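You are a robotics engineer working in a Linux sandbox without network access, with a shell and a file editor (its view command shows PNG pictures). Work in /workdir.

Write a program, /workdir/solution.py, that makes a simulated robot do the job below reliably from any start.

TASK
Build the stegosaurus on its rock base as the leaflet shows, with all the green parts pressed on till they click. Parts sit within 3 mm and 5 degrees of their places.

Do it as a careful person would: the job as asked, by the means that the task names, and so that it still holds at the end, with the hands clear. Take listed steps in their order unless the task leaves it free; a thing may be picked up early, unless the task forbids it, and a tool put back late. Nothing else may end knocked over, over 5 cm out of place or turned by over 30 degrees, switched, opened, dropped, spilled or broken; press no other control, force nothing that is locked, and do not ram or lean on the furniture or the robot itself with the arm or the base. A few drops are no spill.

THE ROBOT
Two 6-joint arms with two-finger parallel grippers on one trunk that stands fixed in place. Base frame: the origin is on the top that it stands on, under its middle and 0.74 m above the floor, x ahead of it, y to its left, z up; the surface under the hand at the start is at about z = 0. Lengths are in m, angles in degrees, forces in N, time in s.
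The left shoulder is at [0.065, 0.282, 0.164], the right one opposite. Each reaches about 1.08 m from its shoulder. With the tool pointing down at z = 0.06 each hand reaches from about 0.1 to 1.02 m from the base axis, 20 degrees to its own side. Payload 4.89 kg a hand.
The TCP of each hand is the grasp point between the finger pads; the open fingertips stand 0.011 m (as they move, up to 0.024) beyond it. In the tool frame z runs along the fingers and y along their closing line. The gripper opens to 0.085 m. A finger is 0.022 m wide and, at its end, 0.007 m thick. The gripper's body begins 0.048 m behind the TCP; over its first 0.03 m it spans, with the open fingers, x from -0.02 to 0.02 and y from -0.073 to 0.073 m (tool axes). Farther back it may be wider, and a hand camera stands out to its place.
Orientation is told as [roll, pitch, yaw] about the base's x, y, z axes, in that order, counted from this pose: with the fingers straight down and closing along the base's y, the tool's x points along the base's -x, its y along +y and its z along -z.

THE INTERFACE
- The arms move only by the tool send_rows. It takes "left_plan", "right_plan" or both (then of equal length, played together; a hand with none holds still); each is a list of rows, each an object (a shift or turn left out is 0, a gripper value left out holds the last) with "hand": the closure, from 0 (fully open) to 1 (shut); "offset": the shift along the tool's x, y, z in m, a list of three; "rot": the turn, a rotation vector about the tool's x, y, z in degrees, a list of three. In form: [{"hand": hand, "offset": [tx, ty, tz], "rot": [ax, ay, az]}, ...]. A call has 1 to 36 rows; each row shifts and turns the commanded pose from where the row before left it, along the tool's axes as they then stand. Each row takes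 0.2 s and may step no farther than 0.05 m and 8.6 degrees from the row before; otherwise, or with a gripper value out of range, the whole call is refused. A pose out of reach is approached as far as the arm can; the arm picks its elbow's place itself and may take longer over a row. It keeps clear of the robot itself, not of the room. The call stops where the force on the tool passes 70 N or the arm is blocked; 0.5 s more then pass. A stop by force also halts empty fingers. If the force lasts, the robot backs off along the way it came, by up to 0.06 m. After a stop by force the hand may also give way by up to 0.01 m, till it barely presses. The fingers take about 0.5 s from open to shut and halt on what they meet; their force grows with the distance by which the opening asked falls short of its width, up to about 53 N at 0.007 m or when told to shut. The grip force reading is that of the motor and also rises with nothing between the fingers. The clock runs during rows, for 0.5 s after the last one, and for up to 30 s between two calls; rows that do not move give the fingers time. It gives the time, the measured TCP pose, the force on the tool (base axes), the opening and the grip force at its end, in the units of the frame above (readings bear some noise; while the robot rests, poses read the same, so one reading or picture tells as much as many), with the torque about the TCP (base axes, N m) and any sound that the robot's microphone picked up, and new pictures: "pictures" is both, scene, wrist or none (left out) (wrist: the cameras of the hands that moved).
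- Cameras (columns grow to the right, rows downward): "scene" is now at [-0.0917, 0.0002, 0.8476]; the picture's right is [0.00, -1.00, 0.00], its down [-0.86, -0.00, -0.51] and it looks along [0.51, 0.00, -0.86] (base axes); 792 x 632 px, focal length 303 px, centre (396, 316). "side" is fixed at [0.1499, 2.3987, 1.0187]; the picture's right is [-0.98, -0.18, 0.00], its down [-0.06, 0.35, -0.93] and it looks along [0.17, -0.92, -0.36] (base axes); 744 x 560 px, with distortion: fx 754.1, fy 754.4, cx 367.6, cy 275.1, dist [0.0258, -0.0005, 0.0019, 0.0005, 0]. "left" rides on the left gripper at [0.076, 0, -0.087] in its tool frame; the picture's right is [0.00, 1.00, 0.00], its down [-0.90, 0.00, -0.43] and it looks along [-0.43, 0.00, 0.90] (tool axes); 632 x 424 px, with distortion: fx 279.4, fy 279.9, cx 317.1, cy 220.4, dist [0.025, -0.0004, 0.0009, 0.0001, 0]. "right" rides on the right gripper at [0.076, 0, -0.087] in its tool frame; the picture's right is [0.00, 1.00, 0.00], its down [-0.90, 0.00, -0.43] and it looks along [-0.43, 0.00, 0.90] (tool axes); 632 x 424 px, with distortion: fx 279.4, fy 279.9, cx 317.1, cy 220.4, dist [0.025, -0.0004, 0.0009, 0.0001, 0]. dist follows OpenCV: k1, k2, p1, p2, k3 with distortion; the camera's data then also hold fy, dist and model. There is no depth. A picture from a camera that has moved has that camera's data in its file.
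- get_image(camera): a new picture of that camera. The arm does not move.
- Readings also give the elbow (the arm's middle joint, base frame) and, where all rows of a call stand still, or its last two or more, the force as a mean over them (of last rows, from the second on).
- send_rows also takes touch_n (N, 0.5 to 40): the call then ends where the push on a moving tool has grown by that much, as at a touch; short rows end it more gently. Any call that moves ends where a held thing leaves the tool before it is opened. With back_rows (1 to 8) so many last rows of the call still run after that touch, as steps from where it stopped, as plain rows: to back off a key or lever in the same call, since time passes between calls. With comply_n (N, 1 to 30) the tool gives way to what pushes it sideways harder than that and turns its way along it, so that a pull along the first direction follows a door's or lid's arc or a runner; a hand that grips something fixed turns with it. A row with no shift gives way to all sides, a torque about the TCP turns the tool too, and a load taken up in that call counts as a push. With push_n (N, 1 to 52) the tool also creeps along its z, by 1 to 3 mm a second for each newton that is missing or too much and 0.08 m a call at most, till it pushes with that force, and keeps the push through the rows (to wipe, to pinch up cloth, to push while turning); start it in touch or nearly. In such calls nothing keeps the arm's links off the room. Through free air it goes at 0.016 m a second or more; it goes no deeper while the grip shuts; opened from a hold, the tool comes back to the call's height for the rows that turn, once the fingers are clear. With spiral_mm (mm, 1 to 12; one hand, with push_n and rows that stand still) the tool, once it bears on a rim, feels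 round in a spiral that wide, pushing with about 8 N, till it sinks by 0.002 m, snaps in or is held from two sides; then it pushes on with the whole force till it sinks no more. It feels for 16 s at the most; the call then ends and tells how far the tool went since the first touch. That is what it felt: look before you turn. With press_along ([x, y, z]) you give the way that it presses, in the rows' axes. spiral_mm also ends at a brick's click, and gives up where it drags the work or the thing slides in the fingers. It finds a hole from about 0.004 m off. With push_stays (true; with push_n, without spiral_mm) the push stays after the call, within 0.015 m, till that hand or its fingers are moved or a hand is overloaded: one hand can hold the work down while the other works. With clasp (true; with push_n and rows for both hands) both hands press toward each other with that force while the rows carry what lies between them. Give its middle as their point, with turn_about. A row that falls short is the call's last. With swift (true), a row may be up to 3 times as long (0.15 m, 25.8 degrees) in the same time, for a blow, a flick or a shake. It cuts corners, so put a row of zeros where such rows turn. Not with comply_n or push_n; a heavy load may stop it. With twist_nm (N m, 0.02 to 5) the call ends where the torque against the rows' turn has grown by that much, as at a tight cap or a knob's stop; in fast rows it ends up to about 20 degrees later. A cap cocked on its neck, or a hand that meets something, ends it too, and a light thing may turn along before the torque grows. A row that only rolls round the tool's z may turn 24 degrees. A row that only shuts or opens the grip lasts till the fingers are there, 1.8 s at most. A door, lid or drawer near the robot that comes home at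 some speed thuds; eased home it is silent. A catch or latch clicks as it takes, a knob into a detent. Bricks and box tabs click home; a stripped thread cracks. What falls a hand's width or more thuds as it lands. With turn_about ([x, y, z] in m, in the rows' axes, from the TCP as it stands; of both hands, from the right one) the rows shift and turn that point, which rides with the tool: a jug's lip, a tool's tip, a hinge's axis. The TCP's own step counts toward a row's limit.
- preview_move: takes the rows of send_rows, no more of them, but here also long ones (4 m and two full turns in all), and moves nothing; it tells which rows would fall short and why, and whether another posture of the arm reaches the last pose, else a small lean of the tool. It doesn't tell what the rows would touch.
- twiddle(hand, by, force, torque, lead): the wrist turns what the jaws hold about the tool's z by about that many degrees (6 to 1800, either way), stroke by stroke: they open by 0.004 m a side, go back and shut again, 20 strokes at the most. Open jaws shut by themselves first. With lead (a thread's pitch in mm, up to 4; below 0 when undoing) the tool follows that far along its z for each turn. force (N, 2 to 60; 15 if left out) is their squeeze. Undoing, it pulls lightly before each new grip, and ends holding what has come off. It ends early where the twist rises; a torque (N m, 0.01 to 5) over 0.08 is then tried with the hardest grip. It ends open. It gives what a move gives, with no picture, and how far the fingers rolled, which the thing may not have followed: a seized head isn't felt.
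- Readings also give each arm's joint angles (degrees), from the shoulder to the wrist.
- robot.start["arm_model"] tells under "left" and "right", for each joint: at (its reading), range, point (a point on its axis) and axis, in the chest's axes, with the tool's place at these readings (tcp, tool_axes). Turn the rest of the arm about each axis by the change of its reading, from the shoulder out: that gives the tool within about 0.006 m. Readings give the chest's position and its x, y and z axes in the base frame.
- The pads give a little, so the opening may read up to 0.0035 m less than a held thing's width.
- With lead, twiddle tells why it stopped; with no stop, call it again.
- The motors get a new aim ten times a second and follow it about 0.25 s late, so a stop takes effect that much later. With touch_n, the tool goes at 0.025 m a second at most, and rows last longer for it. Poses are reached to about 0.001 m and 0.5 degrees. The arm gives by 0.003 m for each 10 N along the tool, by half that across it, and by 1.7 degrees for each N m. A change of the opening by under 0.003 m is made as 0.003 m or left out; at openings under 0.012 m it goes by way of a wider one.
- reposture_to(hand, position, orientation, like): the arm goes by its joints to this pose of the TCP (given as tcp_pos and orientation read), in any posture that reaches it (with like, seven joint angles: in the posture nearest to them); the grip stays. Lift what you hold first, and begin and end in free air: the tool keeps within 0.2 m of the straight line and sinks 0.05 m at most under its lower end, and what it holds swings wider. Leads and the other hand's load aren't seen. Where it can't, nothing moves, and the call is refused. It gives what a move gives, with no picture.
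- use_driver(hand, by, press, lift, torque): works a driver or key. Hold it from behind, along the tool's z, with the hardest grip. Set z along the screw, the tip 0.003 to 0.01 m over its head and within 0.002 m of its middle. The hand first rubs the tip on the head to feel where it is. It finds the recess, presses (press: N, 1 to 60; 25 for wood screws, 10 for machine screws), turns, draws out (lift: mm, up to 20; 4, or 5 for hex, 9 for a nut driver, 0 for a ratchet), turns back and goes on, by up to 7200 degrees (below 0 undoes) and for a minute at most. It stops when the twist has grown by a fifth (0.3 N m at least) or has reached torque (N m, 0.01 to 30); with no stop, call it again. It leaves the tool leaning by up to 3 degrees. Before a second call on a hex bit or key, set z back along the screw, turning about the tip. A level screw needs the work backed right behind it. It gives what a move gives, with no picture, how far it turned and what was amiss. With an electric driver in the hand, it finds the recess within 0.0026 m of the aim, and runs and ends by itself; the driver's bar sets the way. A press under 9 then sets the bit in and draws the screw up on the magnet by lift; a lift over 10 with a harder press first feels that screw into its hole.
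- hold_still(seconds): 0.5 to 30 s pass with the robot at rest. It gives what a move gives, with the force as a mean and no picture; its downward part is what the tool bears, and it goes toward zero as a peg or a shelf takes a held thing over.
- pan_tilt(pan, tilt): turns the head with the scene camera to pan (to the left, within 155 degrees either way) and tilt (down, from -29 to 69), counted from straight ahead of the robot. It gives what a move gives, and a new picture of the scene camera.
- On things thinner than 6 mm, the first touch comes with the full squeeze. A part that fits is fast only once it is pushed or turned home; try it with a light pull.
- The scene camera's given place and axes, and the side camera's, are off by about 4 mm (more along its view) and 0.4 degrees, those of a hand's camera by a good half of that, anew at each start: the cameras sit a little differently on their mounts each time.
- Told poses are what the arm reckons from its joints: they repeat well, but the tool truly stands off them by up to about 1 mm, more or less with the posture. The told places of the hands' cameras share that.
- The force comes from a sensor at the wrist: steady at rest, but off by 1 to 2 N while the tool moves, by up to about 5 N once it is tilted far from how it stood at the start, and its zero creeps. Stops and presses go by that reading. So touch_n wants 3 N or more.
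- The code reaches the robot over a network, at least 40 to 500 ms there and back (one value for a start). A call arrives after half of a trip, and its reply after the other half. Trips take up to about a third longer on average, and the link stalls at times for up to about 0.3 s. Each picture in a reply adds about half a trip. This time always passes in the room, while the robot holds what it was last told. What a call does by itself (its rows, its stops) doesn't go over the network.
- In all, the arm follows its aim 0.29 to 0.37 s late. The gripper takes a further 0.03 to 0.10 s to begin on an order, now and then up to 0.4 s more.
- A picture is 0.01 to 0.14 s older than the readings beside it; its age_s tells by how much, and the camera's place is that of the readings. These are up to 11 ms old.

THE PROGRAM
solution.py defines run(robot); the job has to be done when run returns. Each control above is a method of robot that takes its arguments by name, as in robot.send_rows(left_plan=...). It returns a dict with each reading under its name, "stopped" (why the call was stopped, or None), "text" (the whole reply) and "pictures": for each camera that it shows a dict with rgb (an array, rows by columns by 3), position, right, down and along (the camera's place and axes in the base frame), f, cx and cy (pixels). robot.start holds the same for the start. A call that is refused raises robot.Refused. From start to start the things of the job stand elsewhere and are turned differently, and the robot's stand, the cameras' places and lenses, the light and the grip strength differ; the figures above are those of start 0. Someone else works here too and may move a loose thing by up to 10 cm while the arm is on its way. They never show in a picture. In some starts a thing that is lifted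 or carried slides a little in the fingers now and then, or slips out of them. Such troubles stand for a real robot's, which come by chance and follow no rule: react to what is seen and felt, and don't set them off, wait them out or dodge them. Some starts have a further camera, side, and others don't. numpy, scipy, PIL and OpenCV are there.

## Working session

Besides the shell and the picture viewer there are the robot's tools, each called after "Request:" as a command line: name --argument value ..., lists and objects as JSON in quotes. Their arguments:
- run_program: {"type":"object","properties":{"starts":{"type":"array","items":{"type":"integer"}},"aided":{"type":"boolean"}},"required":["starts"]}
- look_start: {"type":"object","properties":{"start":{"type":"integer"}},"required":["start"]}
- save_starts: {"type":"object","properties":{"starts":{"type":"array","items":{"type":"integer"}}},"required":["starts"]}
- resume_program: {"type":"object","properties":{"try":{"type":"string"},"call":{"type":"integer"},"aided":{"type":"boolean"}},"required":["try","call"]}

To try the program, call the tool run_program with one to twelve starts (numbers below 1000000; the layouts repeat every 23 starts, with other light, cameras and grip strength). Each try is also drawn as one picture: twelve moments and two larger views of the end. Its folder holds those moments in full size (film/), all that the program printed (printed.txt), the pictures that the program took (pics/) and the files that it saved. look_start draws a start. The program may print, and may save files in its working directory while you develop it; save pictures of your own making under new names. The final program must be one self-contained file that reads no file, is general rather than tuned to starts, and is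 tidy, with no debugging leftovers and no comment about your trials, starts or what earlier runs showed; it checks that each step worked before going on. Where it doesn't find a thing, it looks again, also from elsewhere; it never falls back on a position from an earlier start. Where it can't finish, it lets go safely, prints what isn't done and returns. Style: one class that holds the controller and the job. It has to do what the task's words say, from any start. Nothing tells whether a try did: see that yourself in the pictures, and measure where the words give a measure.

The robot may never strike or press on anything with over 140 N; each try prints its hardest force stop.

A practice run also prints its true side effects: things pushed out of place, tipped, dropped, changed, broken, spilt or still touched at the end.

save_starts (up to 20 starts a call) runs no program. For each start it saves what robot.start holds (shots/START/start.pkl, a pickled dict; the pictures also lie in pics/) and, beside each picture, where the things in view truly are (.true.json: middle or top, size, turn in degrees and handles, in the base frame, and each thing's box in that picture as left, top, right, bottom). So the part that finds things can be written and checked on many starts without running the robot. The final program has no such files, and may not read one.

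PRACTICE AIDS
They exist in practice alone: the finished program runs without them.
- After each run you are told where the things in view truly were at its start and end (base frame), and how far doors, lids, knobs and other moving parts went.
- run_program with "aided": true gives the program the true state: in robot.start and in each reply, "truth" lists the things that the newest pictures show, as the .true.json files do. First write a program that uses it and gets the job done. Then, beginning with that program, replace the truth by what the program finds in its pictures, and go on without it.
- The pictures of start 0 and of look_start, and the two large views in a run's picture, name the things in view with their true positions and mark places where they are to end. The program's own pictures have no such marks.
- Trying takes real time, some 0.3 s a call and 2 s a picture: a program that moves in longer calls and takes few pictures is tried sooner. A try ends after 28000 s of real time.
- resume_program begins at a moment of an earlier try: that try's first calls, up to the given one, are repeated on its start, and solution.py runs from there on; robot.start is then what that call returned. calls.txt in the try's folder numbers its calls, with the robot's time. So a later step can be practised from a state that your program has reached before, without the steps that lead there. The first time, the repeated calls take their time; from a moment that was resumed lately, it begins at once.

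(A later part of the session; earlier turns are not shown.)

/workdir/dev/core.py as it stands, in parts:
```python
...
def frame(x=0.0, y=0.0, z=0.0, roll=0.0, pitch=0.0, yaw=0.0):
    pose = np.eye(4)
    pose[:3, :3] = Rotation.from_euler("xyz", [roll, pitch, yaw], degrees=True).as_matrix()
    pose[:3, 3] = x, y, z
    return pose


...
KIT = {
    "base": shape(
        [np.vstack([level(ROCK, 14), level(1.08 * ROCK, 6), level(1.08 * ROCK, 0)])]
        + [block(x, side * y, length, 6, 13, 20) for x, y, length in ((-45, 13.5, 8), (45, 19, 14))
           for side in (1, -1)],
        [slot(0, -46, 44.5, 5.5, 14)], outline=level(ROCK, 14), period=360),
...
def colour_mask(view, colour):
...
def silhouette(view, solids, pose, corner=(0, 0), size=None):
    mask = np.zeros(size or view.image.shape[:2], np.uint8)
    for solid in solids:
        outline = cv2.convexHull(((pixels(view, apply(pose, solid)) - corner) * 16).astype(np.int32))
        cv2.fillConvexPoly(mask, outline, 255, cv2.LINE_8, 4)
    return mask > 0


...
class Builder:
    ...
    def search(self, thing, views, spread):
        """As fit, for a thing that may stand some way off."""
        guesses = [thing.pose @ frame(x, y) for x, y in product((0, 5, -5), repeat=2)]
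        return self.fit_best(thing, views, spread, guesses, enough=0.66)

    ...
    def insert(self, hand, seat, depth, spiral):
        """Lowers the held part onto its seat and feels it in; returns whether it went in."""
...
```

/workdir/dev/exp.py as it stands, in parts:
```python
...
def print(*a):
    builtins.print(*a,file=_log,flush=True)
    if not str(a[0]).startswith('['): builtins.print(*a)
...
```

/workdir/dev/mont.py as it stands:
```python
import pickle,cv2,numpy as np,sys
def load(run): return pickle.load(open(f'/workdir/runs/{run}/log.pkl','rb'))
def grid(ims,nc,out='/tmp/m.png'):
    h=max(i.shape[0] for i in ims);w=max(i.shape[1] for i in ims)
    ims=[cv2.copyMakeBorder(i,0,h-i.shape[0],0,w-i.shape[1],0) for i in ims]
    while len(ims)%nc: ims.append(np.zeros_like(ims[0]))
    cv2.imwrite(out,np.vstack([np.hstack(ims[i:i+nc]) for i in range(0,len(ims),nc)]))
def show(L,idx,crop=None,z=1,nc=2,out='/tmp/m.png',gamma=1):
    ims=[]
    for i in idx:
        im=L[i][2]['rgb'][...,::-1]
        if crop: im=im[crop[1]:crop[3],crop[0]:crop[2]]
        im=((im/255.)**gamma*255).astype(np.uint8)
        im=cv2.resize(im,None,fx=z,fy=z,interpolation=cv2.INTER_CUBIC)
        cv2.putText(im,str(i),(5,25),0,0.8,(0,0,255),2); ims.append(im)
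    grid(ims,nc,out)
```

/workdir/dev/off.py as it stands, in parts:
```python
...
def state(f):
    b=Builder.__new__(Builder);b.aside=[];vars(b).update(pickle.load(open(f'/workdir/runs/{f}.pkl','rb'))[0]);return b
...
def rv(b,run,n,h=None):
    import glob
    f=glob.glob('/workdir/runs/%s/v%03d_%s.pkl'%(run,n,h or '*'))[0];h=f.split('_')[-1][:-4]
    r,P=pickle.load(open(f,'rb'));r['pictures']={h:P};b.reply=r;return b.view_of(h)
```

View /tmp/m.png

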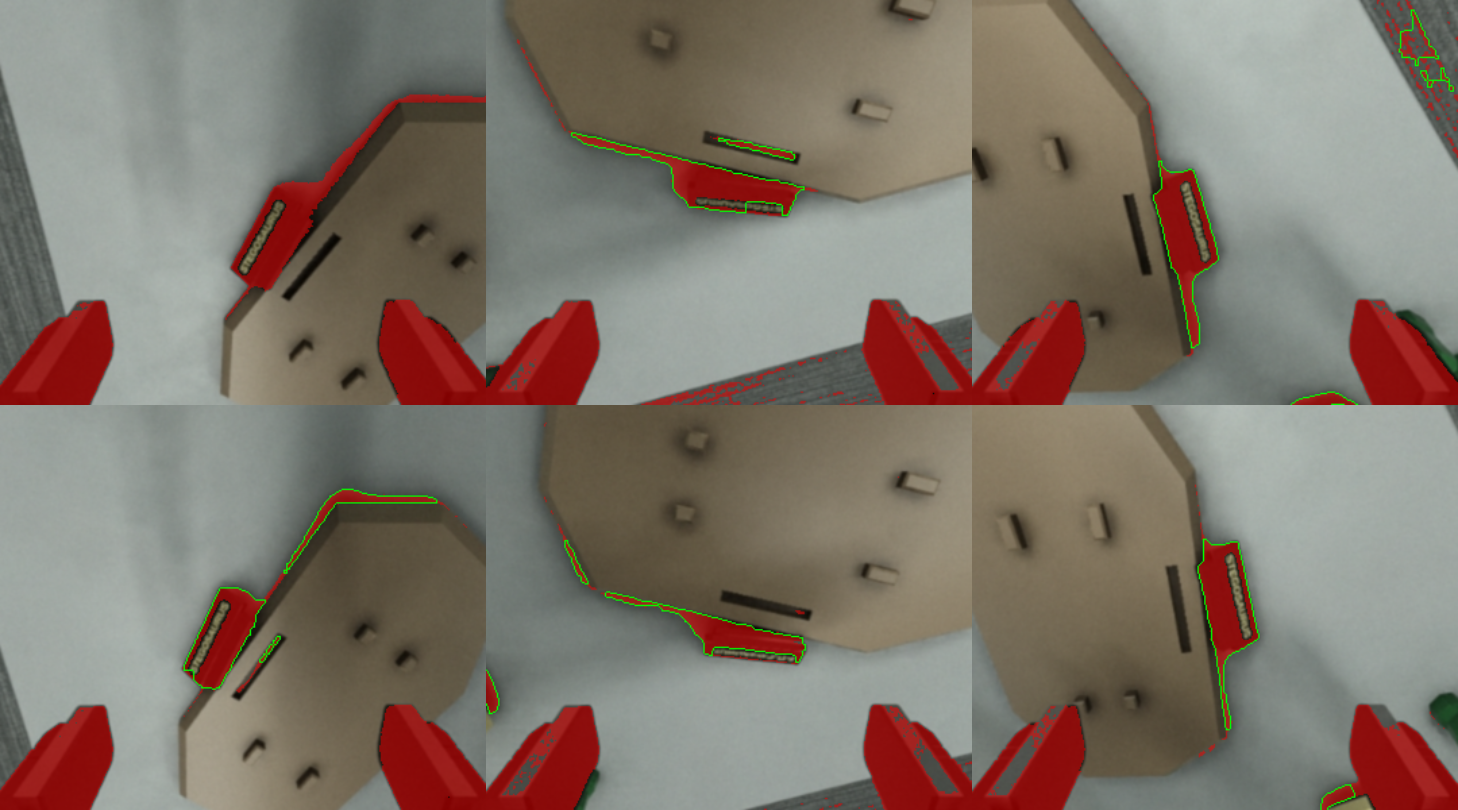

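```bash
cd /workdir; cat > /tmp/t_pl2.py <<'EOF'
import sys,re,glob; sys.path.insert(0,'/workdir/dev')
from off import *
for run in sorted(glob.glob('runs/03[12]_*'))+sorted(glob.glob('runs/028_*')):
    run=run[5:]; T=open('runs/%s/log.txt'%run).read(); out=run
    b=state(run+'/plaque')
    for kind in ('plaque','spike'):
        m=re.search(r'\[(\d+) \d+\]   fit %s  0\.\d\d \[(.*?)\]'%kind,T)
        if not m: continue
        n=int(m[1]); pose=frame(*map(float,m[2].split()))
        ns=sorted(int(f.split('/')[-1][1:4]) for f in glob.glob('runs/%s/v???_left.pkl'%run)); n0=max(k for k in ns if k<n)
        v=rv(b,run,n0); sil=silhouette(v,KIT[kind].solids[1:],pose).astype(np.uint8)
        inner=cv2.erode(sil,np.ones((3,3),np.uint8))>0
        L=np.log(v.image/v.grey+.1); st=np.hypot(L[...,0]-L[...,1],L[...,2]-L[...,1])
        out+=' | %s %s str %s'%(kind,np.percentile(L[...,1][inner],[10,50,75]),np.percentile(st[inner],[50,90]))
    print(out,v.grey.round())
b=state('032_start43/stand_81')
for n,pts in ((83,[(340,215),(355,170),(375,160)]),(93,[(335,175),(322,240),(310,140)])):
    v=rv(b,'032_start43',n); L=np.log(v.image/v.grey+.1)[...,1]; print([round(float(L[y,x]),2) for x,y in pts])
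    print(np.histogram(L[colour_mask(v,'black')[:,:]>0][:],np.arange(-1.6,-.3,.1))[0])
EOF
python3 /tmp/t_pl2.py
```

```text
031_start21 | plaque [-1.64 -1.2  -1.  ] str [0.04 0.18] | spike [-0.4  -0.06  0.26] str [0.05 0.06] [133. 138. 142.]
031_start3 | plaque [-1.68 -1.29 -0.97] str [0.03 0.16] | spike [-0.3   0.06  0.25] str [0.04 0.05] [136. 140. 141.]
031_start6 | plaque [-1.61 -1.1  -0.97] str [0.05 0.23] | spike [-0.48 -0.13  0.16] str [0.05 0.07] [146. 147. 142.]
031_start9 | plaque [-1.64 -1.2  -1.02] str [0.06 0.17] | spike [-0.32  0.02  0.29] str [0.04 0.06] [119. 132. 144.]
032_start24 | plaque [-1.36 -1.09 -0.77] str [0.04 0.22] | spike [-0.27  0.05  0.46] str [0.04 0.05] [126. 132. 131.]
032_start25 | plaque [-1.71 -1.12 -1.02] str [0.05 0.23] | spike [-0.28  0.05  0.24] str [0.04 0.06] [141. 140. 131.]
032_start30 | plaque [-1.72 -1.26 -0.99] str [0.04 0.21] [157. 158. 154.]
032_start33 | plaque [-1.61 -1.09 -0.93] str [0.04 0.19] | spike [-0.28  0.09  0.36] str [0.04 0.05] [131. 139. 139.]
032_start34 | plaque [-1.53 -1.08 -0.96] str [0.04 0.23] | spike [-0.39 -0.05  0.28] str [0.05 0.06] [137. 136. 132.]
032_start36 | plaque [-1.6  -1.12 -0.99] str [0.04 0.19] | spike [-0.37 -0.02  0.23] str [0.05 0.06] [155. 163. 164.]
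032_start37 | plaque [-1.46 -1.06 -0.95] str [0.03 0.2 ] | spike [-0.3   0.03  0.24] str [0.04 0.05] [169. 180. 185.]
032_start40 | plaque [-1.6  -0.98 -0.86] str [0.03 0.21] | spike [-0.33  0.01  0.28] str [0.05 0.06] [147. 148. 144.]
032_start41 | plaque [-1.52 -1.11 -0.94] str [0.03 0.2 ] [164. 165. 166.]
032_start42 | plaque [-1.65 -1.17 -1.  ] str [0.04 0.17] | spike [-0.35 -0.04  0.2 ] str [0.05 0.06] [150. 154. 152.]
032_start43 | plaque [-1.57 -1.14 -1.03] str [0.04 0.19] [148. 156. 151.]
032_start45 | plaque [-1.55 -1.1  -0.97] str [0.04 0.2 ] | spike [-0.27  0.03  0.22] str [0.04 0.05] [184. 188. 192.]
028_start15 | plaque [-1.55 -1.23 -1.03] str [0.04 0.16] | spike [-0.4  -0.04  0.24] str [0.04 0.05] [145. 153. 162.]
028_start19 | plaque [-1.58 -1.13 -0.99] str [0.06 0.22] | spike [-0.4  -0.11  0.21] str [0.04 0.06] [146. 151. 152.]
028_start21 | plaque [-1.65 -1.14 -0.92] str [0.03 0.19] | spike [-0.39 -0.03  0.25] str [0.05 0.06] [138. 143. 146.]
028_start22 | plaque [-1.62 -1.23 -1.04] str [0.04 0.17] | spike [-0.29  0.    0.15] str [0.04 0.05] [152. 162. 165.]
028_start3 | plaque [-1.69 -1.25 -0.95] str [0.03 0.16] [142. 146. 147.]
028_start4 | plaque [-1.69 -1.26 -1.04] str [0.03 0.17] | spike [-0.49 -0.08  0.2 ] str [0.05 0.06] [164. 163. 159.]
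028_start6 | plaque [-1.61 -1.08 -0.96] str [0.05 0.23] [138. 139. 135.]
028_start9 | plaque [-1.59 -1.09 -0.96] str [0.07 0.22] | spike [-0.41 -0.04  0.24] str [0.04 0.06] [130. 143. 157.]
[-1.42, -0.22, -0.26]
[ 1175  2717  8350 13056  3329  1405  1274   855   599   688  1381  2174]
[-0.66, -0.42, -0.4]
[2744 6885 9582 8625 2222  587  397  516  831 1050 3321 8754]
```

```bash
cd /workdir; wc -l dev/core.py; sed -n 1,420p dev/core.py
```

```text
1645 dev/core.py
"""Builds the stegosaurus kit on its rock base. Lengths are in mm and angles in degrees."""
from functools import lru_cache
from itertools import chain, islice, product
from types import SimpleNamespace as Record

import cv2
import numpy as np
from numpy.linalg import inv, norm
from scipy.spatial import ConvexHull
from scipy.spatial.transform import Rotation


# ---------------------------------------------------------------- frames

def frame(x=0.0, y=0.0, z=0.0, roll=0.0, pitch=0.0, yaw=0.0):
    pose = np.eye(4)
    pose[:3, :3] = Rotation.from_euler("xyz", [roll, pitch, yaw], degrees=True).as_matrix()
    pose[:3, 3] = x, y, z
    return pose


def unframe(pose):
    return np.r_[pose[:3, 3], Rotation.from_matrix(pose[:3, :3]).as_euler("xyz", degrees=True)]


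def apply(pose, points):
    return np.asarray(points, float) @ pose[:3, :3].T + pose[:3, 3]


def unit(vectors):
    return vectors / (norm(vectors, axis=-1, keepdims=True) + 1e-12)


def wrap(angle, period=360):
    return (angle + period / 2) % period - period / 2


def upright(pose):
    x, y, z, _, _, yaw = unframe(pose)
    return frame(x, y, z, yaw=yaw)


DOWN = np.diag([-1.0, 1.0, -1.0, 1.0])  # the tool's axes at orientation zero


# ---------------------------------------------------------------- the kit

def mirrored(*points):
    """The points (x, half width, z) on both sides of the middle plane."""
    return np.array([(x, side * y, z) for x, y, z in points for side in (1, -1)], float)


def block(x, y, length, width, low, high):
    return mirrored(*[(end * length / 2, width / 2, z) for end in (1, -1) for z in (low, high)]) + (x, y, 0)


def slot(x, y, length, width, z, slope=0.0):
    return np.array([(x + a * length / 2, y + b * width / 2, z + a * slope * length / 2)
                     for a, b in ((1, 1), (1, -1), (-1, -1), (-1, 1))])


def level(outline, z):
    return np.c_[outline, np.full(len(outline), z)]


def faces(solids):
    """The bounding planes of convex solids, padded to one array."""
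    sets = [np.unique(ConvexHull(solid).equations.round(6), axis=0) for solid in solids]
    most = max(map(len, sets))
    return np.array([np.vstack([planes] + [planes[:1]] * (most - len(planes))) for planes in sets])


def outside(planes, points):
    """How far the nearest of the points lies outside convex solids."""
    return (np.tensordot(points, planes[..., :3], (1, 2)) + planes[..., 3]).max(2).min()


def shape(solids, slots=(), colour=None, **facts):
    """A thing made of convex solids, with sample points along its edges and round its slots."""
    corners = np.vstack(solids)
    edges = [(a, b, True) for rim in slots for a, b in zip(rim, np.roll(rim, 1, axis=0))]
    for solid in solids:
        hull = ConvexHull(solid)
        for face, (triangle, neighbours) in enumerate(zip(hull.simplices, hull.neighbors)):
            for k, other in enumerate(neighbours):
                if other > face and hull.equations[face, :3] @ hull.equations[other, :3] < 0.9995:
                    edges.append((solid[triangle[k - 1]], solid[triangle[k - 2]], False))
    samples = {}
    for a, b, is_rim in edges:
        length = norm(b - a)
        count = int(max(1, (length - 1.6) / (0.9 + length / 60)))
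        margin = min(0.8 / length, 0.4)
        for t in margin + (1 - 2 * margin) * (np.arange(count) + 0.5) / count:
            point = a + t * (b - a)
            samples[tuple(point.round(2))] = (*point, *unit(b - a), is_rim)
    samples = np.array(list(samples.values()))
    middle = (corners.min(0) + corners.max(0)) / 2
    return Record(solids=solids, corners=corners, planes=faces(solids), points=samples[:, :3],
                  along=samples[:, 3:6], rim=samples[:, 6] > 0, middle=middle, colour=colour,
                  radius=norm(corners - middle, axis=1).max(), **facts)


def gap_between(one, pose, other, other_pose):
    """The gap between two shapes; below zero where they meet."""
    into = inv(pose) @ other_pose
    return min(outside(one.planes, apply(into, np.vstack([other.corners, other.points[::5]]))),
               outside(other.planes, apply(inv(into), np.vstack([one.corners, one.points[::5]]))))


def leg(*sections):
    rings = [mirrored(*[(end * x, y, z) for end in (1, -1) for x, y in ((a, b / 2), (0.55 * a, b))])
             for a, b, z in sections]
    circle = np.array([(np.cos(a), np.sin(a)) for a in np.radians(np.arange(0, 360, 30))])
    pin = np.vstack([level(3.1 * circle, 35.9), level(3.1 * circle, 42), level(2.1 * circle, 43)])
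    return shape([np.vstack(pair) for pair in zip(rings, rings[1:])] + [pin], colour="green", period=180,
                 grip=Record(x=0, tip=21, turn=90, width=2 * sections[3][0]))
< truncated lines 188-205 >
...), (65.1, 52.2), (104.2, 23.3),
                 (100.5, -32.5), (55.8, -57.7), (-79.1, -55.9), (-102.5, -18.7)])
KIT = {
    "base": shape(
        [np.vstack([level(ROCK, 14), level(1.08 * ROCK, 6), level(1.08 * ROCK, 0)])]
        + [block(x, side * y, length, 6, 13, 20) for x, y, length in ((-45, 13.5, 8), (45, 19, 14))
           for side in (1, -1)],
        [slot(0, -46, 44.5, 5.5, 14)], outline=level(ROCK, 14), period=360),
    "rack": shape([block(0, 0, 270, 100, 0, 10.2)], outline=slot(0, 0, 270, 100, 10.2), period=180),
    "leaflet": shape([apply(BOARD, block(0, 1.5, 420, 3, 0, 297))],
                     outline=apply(BOARD, [(-210, 0, 0), (210, 0, 0), (210, 0, 297), (-210, 0, 297)]), period=360),
    "thin leg": leg((11, 8.5, 0), (11, 8.5, 10), (9, 7.5, 16), (11, 8.5, 29), (9, 8.5, 36)),
    "thick leg": leg((13, 10, 0), (13, 10, 10), (11, 9, 16), (17, 10, 29), (15, 10, 36)),
    "belly": shape(
        [mirrored((-86, 15, 24), (-50, 22, 24), (0, 27, 24), (50, 24, 24), (86, 16, 24), (-86, 14, 15),
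                  (86, 16, 15), (-52, 25.5, 11), (55, 29, 12), (-66, 12, 0), (-53, 22, 0), (54, 27.7, 0),
                  (68, 15, 0))]
        + [block(x, 0, length, 12, 23, 30) for x, length in ((-71, 8), (0, 30), (71, 14))],
        colour="cream", period=360, grip=Record(x=0, tip=8, turn=0, width=56)),
    "back": shape(
        [mirrored(*[(end * x, y, z) for end in (1, -1) for x, y, z in (
            (55, 20, 0), (55, 18, 12), (55, 7, 27), (20, 26, 0), (22, 24, 17), (18, 7, 37))])],
        [slot(-38, 0, 13.5, 5.5, 31.6, 0.27), slot(0, 0, 16.5, 5.5, 37), slot(38, 0, 13.5, 5.5, 31.6, -0.27)],
        colour="green", period=180, grip=Record(x=0, tip=3, turn=0, width=51)),
    "neck": shape(
        [mirrored((14.5, 19, 0), (14.5, 18, 12), (14.5, 7, 27), (-62, 11, 0), (-62, 11, 10), (-62, 6, 17)),
         block(-72.4, 0, 22.8, 18, 0, 4.7), block(-73, 0, 6, 9, 4, 11)],
        [slot(-40, 0, 8.5, 5.5, 19.9, 0.13), slot(-12, 0, 10.5, 5.5, 23.5, 0.13)],
        colour="green", period=360, grip=Record(x=-9, tip=3, turn=0, width=35)),
    "tail": shape(
        [mirrored((-14.5, 19, 0), (-14.5, 18, 12), (-14.5, 7, 27), (112.2, 9.8, 0), (112.2, 9.9, 7),
                  (112.2, 6.8, 15.5), (142, 3, 0), (142, 3, 4), (142, 2, 7))],
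        [slot(x, 0, length, width, 25.7 - 0.091 * x, -0.091)
         for x, length, width in ((16, 10.5, 5.5), (46, 8.5, 5.5), (76, 5.5, 8.5), (104, 5.5, 8.5))],
        colour="green", period=360, grip=Record(x=9, tip=3, turn=180, width=35)),
    "head": shape(
        [mirrored((-34, 5, 0), (-37, 4, 5), (-32, 4, 11), (-12, 12, 0), (-11, 12.2, 12), (-12, 6, 20),
                  (9.5, 11, 0), (9.5, 11, 12), (6, 6, 20))],
        colour="green", period=360, grip=Record(x=-5, tip=3, turn=0, width=24)),
    "red plate": plate("red", 8, 18, 26.4, 48.4),
    "orange plate": plate("orange", 6.5, 15, 23.4, 41.4),
    "yellow plate": plate("yellow", 5, 12, 20.4, 34.4),
    "pink plate": plate("pink", 4, 9.5, 18.3, 29.3),
    "spike": spike(),
    "plaque": shape([block(0, 0, 44, 5, 0, 8.31), block(0, 0, 52, 5, 8.3, 24.2)], colour="black", period=180,
                    grip=Record(x=0, tip=11, turn=0, width=5)),
}
RACK_SLOTS = [frame(x, y, 4.4) for x in (-100, -50, 0, 50, 100) for y in (30, -30)]

# Hue (the angle of log red/green and log blue/green), its tolerance, and the least strength.
COLOURS = {"green": (-138, 25, 0.2), "cream": (-75, 15, 0.13), "red": (2, 10, 0.3),
           "orange": (-36, 18, 0.3), "yellow": (-78, 15, 0.35), "pink": (24, 12, 0.18)}


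# ---------------------------------------------------------------- the hand

STROKE = 85.0


def reach(opening):
    """How far the fingertips stand beyond the TCP."""
    return np.interp(opening, [0, 8, 17, 34, 42, 51, 68, 85], [24, 24.3, 24.1, 23.3, 22, 20.7, 16.8, 10.8])


CAMERA = block(70, 0, 60, 60, -120, -68)


def gripper(opening):
    """Convex solids that enclose the gripper, in the tool's frame."""
    tip, pad = reach(opening), opening / 2
    finger = [block(0, pad + 3.7, 23.6, 8.5, tip - 39, tip + 0.8),
              np.vstack([block(0, pad + 7, 16, 4, tip - 9, tip - 8), block(0, pad + 18, 20, 28, tip - 50, tip - 46)]),
              np.vstack([block(0, pad + 12, 30, 28, tip - 56, tip - 38), block(0, 22, 42, 40, -90, -70),
                         block(0, pad + 28, 30, 16, tip - 62, tip - 48)])]
    return finger + [solid * (1, -1, 1) for solid in finger] + [block(0, 0, 80, 80, -140, -62)]


@lru_cache(maxsize=None)
def hand_shape(opening):
    return shape(gripper(opening) + [CAMERA])


def arm_spheres(start, hand, goal):
    """Spheres (x, y, z, radius) that cover an arm with its tool at a pose."""
    model, chest = start["arm_model"][hand], 1000 * np.array(start["chest position"])
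    joints = [(1000 * np.array(point) + chest, np.array(axis))
              for point, axis in zip(model["point"], model["axis"]) if any(axis)]
    rest = frame(*1000 * np.array(model["tcp"]) + chest)
    rest[:3, :3] = np.transpose(model["tool_axes"])
    angles = np.zeros(len(joints))
    for _ in range(40):
        link, points, axes = np.eye(4), [], []
        for (point, axis), angle in zip(joints, angles):
            points.append(apply(link, point))
            axes.append(link[:3, :3] @ axis)
            turn = np.eye(4)
            turn[:3, :3] = Rotation.from_rotvec(axis * angle).as_matrix()
            link = link @ frame(*point) @ turn @ frame(*-point)
        tool, points, axes = link @ rest, np.array(points), np.array(axes)
        error = np.r_[(goal - tool)[:3, 3], 300 * Rotation.from_matrix((goal @ inv(tool))[:3, :3]).as_rotvec()]
        if norm(error) < 1:
            break
        jacobian = np.c_[np.cross(axes, tool[:3, 3] - points), 300 * axes]
        change = np.linalg.solve(jacobian @ jacobian.T + 100 * np.eye(len(joints)), jacobian @ error)
        angles += change * min(1, 0.4 / abs(change).max())
    elbow = points[2] + axes[1] * ((points[1] - points[2]) @ axes[1])
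    links = [(points[0], points[1], 62), (points[1], elbow, 50), (points[2], points[3], 45),
             (points[3], points[4], 62), (points[4], points[5], 55), (points[5], apply(tool, (0, 0, -60)), 45),
             (apply(tool, (0, 0, -95)), apply(tool, (70, 0, -95)), 38)]
    return np.vstack([np.linspace([*a, radius], [*b, radius], 15) for a, b, radius in links])


def head_grip(lean):
    """The tool's pose, relative to the head, for holding the model by it."""
    return frame(-5, 0, 7, pitch=-lean) @ frame(z=16) @ DOWN


def leaflet_gap(pose, spheres):
    local = apply(inv(pose @ BOARD), spheres[:, :3])
    return (norm(local - local.clip([-210, 0, 0], [210, 3, 297]), axis=1) - spheres[:, 3]).min()


# ---------------------------------------------------------------- pictures

def camera_pose(picture):
    left, _, right = np.linalg.svd(np.c_[picture["right"], picture["down"], picture["along"]])
    pose = np.eye(4)
    pose[:3, :3], pose[:3, 3] = left @ right, 1000 * np.asarray(picture["position"])
    return pose


def project(view, points):
    """Pixels of points in the camera's frame."""
    x, y = points[..., 0] / points[..., 2], points[..., 1] / points[..., 2]
    k1, k2, p1, p2 = view.dist[:4]
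    r = np.minimum(x * x + y * y, 4)
    gain = 1 + k1 * r + k2 * r * r
    bent = np.stack([x * gain + 2 * p1 * x * y + p2 * (r + 2 * x * x),
                     y * gain + 2 * p2 * x * y + p1 * (r + 2 * y * y)], -1)
    return bent * view.focal + view.centre


def pixels(view, points):
    return project(view, apply(inv(view.camera), points))


def point_at(view, pixel, z):
    """The point at height z that a pixel shows."""
    ray = np.r_[(pixel - view.centre) / view.focal, 1]
    for _ in range(4):
        ray[:2] += (pixel - project(view, ray)) / view.focal
    ray, eye = view.camera[:3, :3] @ ray, view.camera[:3, 3]
    return eye + ray * (z - eye[2]) / ray[2]


def sample(image, where):
    return cv2.remap(image, where.astype(np.float32), None, cv2.INTER_CUBIC)


def cast(planes, eye, rays):
    """The distance along each ray to the nearest solid, and the normal of the face that it meets."""
    slant = np.tensordot(rays, planes[..., :3], (1, 2))
    t = -(planes[..., :3] @ eye + planes[..., 3]) / np.where(abs(slant) < 1e-12, 1e-12, slant)
    entries = np.where(slant < 0, t, -np.inf)
    enter, leave = entries.max(2), np.where(slant >= 0, t, np.inf).min(2)
    enter = np.where((enter < leave) & (enter > 0), enter, np.inf)
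    each, solid = np.arange(len(rays)), enter.argmin(1)
    return enter[each, solid], planes[solid, entries[each, solid].argmax(1), :3]


def visible_edges(view, kind, pose, blockers):
    """Which of a thing's edge samples show as clean edges in a view, and which of those are outlines."""
    model = KIT[kind]
    local = apply(inv(view.camera) @ pose, model.points)
    at = project(view, local)
    size = np.array(view.image.shape[1::-1])
    index = np.flatnonzero((local[:, 2] > 20) & (at > 8).all(1) & (at < size - 8).all(1))
    eye = apply(inv(pose), view.camera[:3, 3])
    rays, distance = unit(model.points[index] - eye), norm(model.points[index] - eye, axis=1)
    across = np.cross(rays, model.along[index])
    good, across = norm(across, axis=1) > 0.3, unit(across)
    (depth_a, normal_a), (depth_b, normal_b) = (cast(model.planes, eye, rays + s * 2e-4 * across) for s in (1, -1))
    near, far = np.minimum(depth_a, depth_b), np.maximum(depth_a, depth_b)
    outline = np.isinf(far)
    good &= abs(near - distance) < np.where(outline, 1.5, 0.5)
    good &= (far > near + 1) | ((normal_a * normal_b).sum(1) < 0.95) | model.rim[index]
    for side, depth, normal in ((1, depth_a, normal_a), (-1, depth_b, normal_b)):
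        depth_beside, normal_beside = cast(model.planes, eye, rays + side * 0.007 * across)
        good &= (np.isinf(depth) == np.isinf(depth_beside)) & (outline | ((normal * normal_beside).sum(1) > 0.8))
    for planes, place in blockers:
        into = inv(place) @ pose
        for side in (1, -1):
            beside = (rays[good] + side * 0.008 * across[good]) @ into[:3, :3].T
            good[good] = cast(planes, apply(into, eye), beside)[0] > distance[good] - 1
    return index[good], (outline | model.rim[index])[good]


def find_edges(view, at, along, radius):
    """The colour edge across each expected one: its place, its normal and a weight."""
    normal = along @ [[0, 1], [-1, 0]]
    steps = np.arange(-radius - 1, radius + 1.01, 0.25)
    line = at[:, None] + normal[:, None] * steps[:, None]
    profile = sum(sample(view.image, line + k * along[:, None]) for k in (-1, 0, 1)) / 3
    slope, steps = norm(profile[:, 4:] - profile[:, :-4], axis=2), steps[2:-2]
    peak = (slope[:, 1:-1] >= slope[:, :-2]) & (slope[:, 1:-1] > slope[:, 2:])
    merit = peak * np.sqrt(slope[:, 1:-1]) * np.exp(-(steps[1:-1] / radius) ** 2)
    best, each = merit.argmax(1) + 1, np.arange(len(at))
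    before, top, after = (slope[each, best + k] for k in (-1, 0, 1))
    offset = steps[best] + np.clip(0.125 * (before - after) / np.minimum(before - 2 * top + after, -1e-6), -0.2, 0.2)
    return at + normal * offset[:, None], normal, np.clip((top - 2.5) / 12, 0, 1) * (merit.max(1) > 0)


def colour_mask(view, colour):
    red, green, blue = np.moveaxis(np.log(view.image / view.grey + 0.1), 2, 0)
    strength = np.hypot(red - green, blue - green)
    if colour == "ivory":
        around = cv2.morphologyEx(green, cv2.MORPH_OPEN, np.ones((19, 19), np.uint8))
        mask = (strength < 0.16) & (green > around + 0.1) & (green > 0.05)
    elif colour == "black":
        mask = (strength < 0.16) & (green < -0.4)
    else:
        hue, tolerance, least = COLOURS[colour]
        mask = (abs(wrap(np.degrees(np.arctan2(blue - green, red - green)) - hue)) < tolerance) & (strength > least)
    return mask.astype(np.uint8)


def silhouette(view, solids, pose, corner=(0, 0), size=None):
    mask = np.zeros(size or view.image.shape[:2], np.uint8)
    for solid in solids:
        outline = cv2.convexHull(((pixels(view, apply(pose, solid)) - corner) * 16).astype(np.int32))
        cv2.fillConvexPoly(mask, outline, 255, cv2.LINE_8, 4)
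    return mask > 0


def match_blob(view, blob, corner, kind):
    """The pose of a standing part whose silhouette covers a blob best, and their overlap."""
    model = KIT[kind]
    centre = np.argwhere(blob).mean(0)[::-1] + corner
    aim = point_at(view, centre, model.middle[2])

    def attempt(yaw):
        pose = frame(*aim, yaw=yaw) @ frame(*-model.middle)
        drawn = silhouette(view, model.solids, pose, corner, blob.shape)
        if drawn.any():
            seen = point_at(view, np.argwhere(drawn).mean(0)[::-1] + corner, model.middle[2])
            pose[:2, 3] += (aim - seen)[:2]
            drawn = silhouette(view, model.solids, pose, corner, blob.shape)
        return (drawn & blob).sum() / (drawn | blob).sum(), yaw, pose, drawn.sum()

    if not 0.5 < attempt(0)[3] / blob.sum() < 2.2:
        return None, 0.0
    coarse = max((attempt(yaw) for yaw in range(0, model.period, 12)), key=lambda result: result[0])
    best = max((attempt(coarse[1] + turn) for turn in range(-8, 9, 2)), key=lambda result: result[0])
    return best[2], best[0]


def standing_parts(view):
    """(kind, pose, overlap) of the green parts and the belly that a view shows standing on the table."""
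    found = []
    for colour in ("green", "cream"):
        mask = cv2.morphologyEx(colour_mask(view, colour), cv2.MORPH_OPEN, np.ones((3, 3), np.uint8))
        for contour in cv2.findContours(mask, cv2.RETR_EXTERNAL, cv2.CHAIN_APPROX_NONE)[0]:
            x, y, width, height = cv2.boundingRect(contour)
            if cv2.contourArea(contour) < 40 or min(x, y) < 2 or x + width > mask.shape[1] - 2:
                continue
            margin = max(width, height) // 2
            corner = np.array([x - margin, y - margin])
            blob = np.zeros((height + 2 * margin, width + 2 * margin), np.uint8)
            blob = cv2.drawContours(blob, [contour - corner], 0, 1, -1) > 0
            matches = [(kind, *match_blob(view, blob, corner, kind))
                       for kind in KIT if KIT[kind].colour == colour]
            best = max(matches, key=lambda match: match[2])
            if best[2] > 0.68:
                found.append(best)
    return found


def find_outline(views, kind, xs, ys, yaws):
    """The pose on a grid at which a large thing's outline lies best on the pictures' edges."""
    outline = KIT[kind].outline
    spans = [(a, b, int(norm(b - a) / 30) + 3) for a, b in zip(outline, np.roll(outline, 1, axis=0))]
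    points = np.array([a + (b - a) * (k + 0.5) / count for a, b, count in spans for k in range(count)])
    along = np.array([unit(b - a) for a, b, count in spans for _ in range(count)])
    grid = np.stack(np.meshgrid(xs, ys, [0]), -1).reshape(-1, 1, 3)
    scores = np.zeros((len(yaws), len(grid)))
    for view in views:
        image = np.log(cv2.GaussianBlur(view.image, (0, 0), 1.0) + 15)
```

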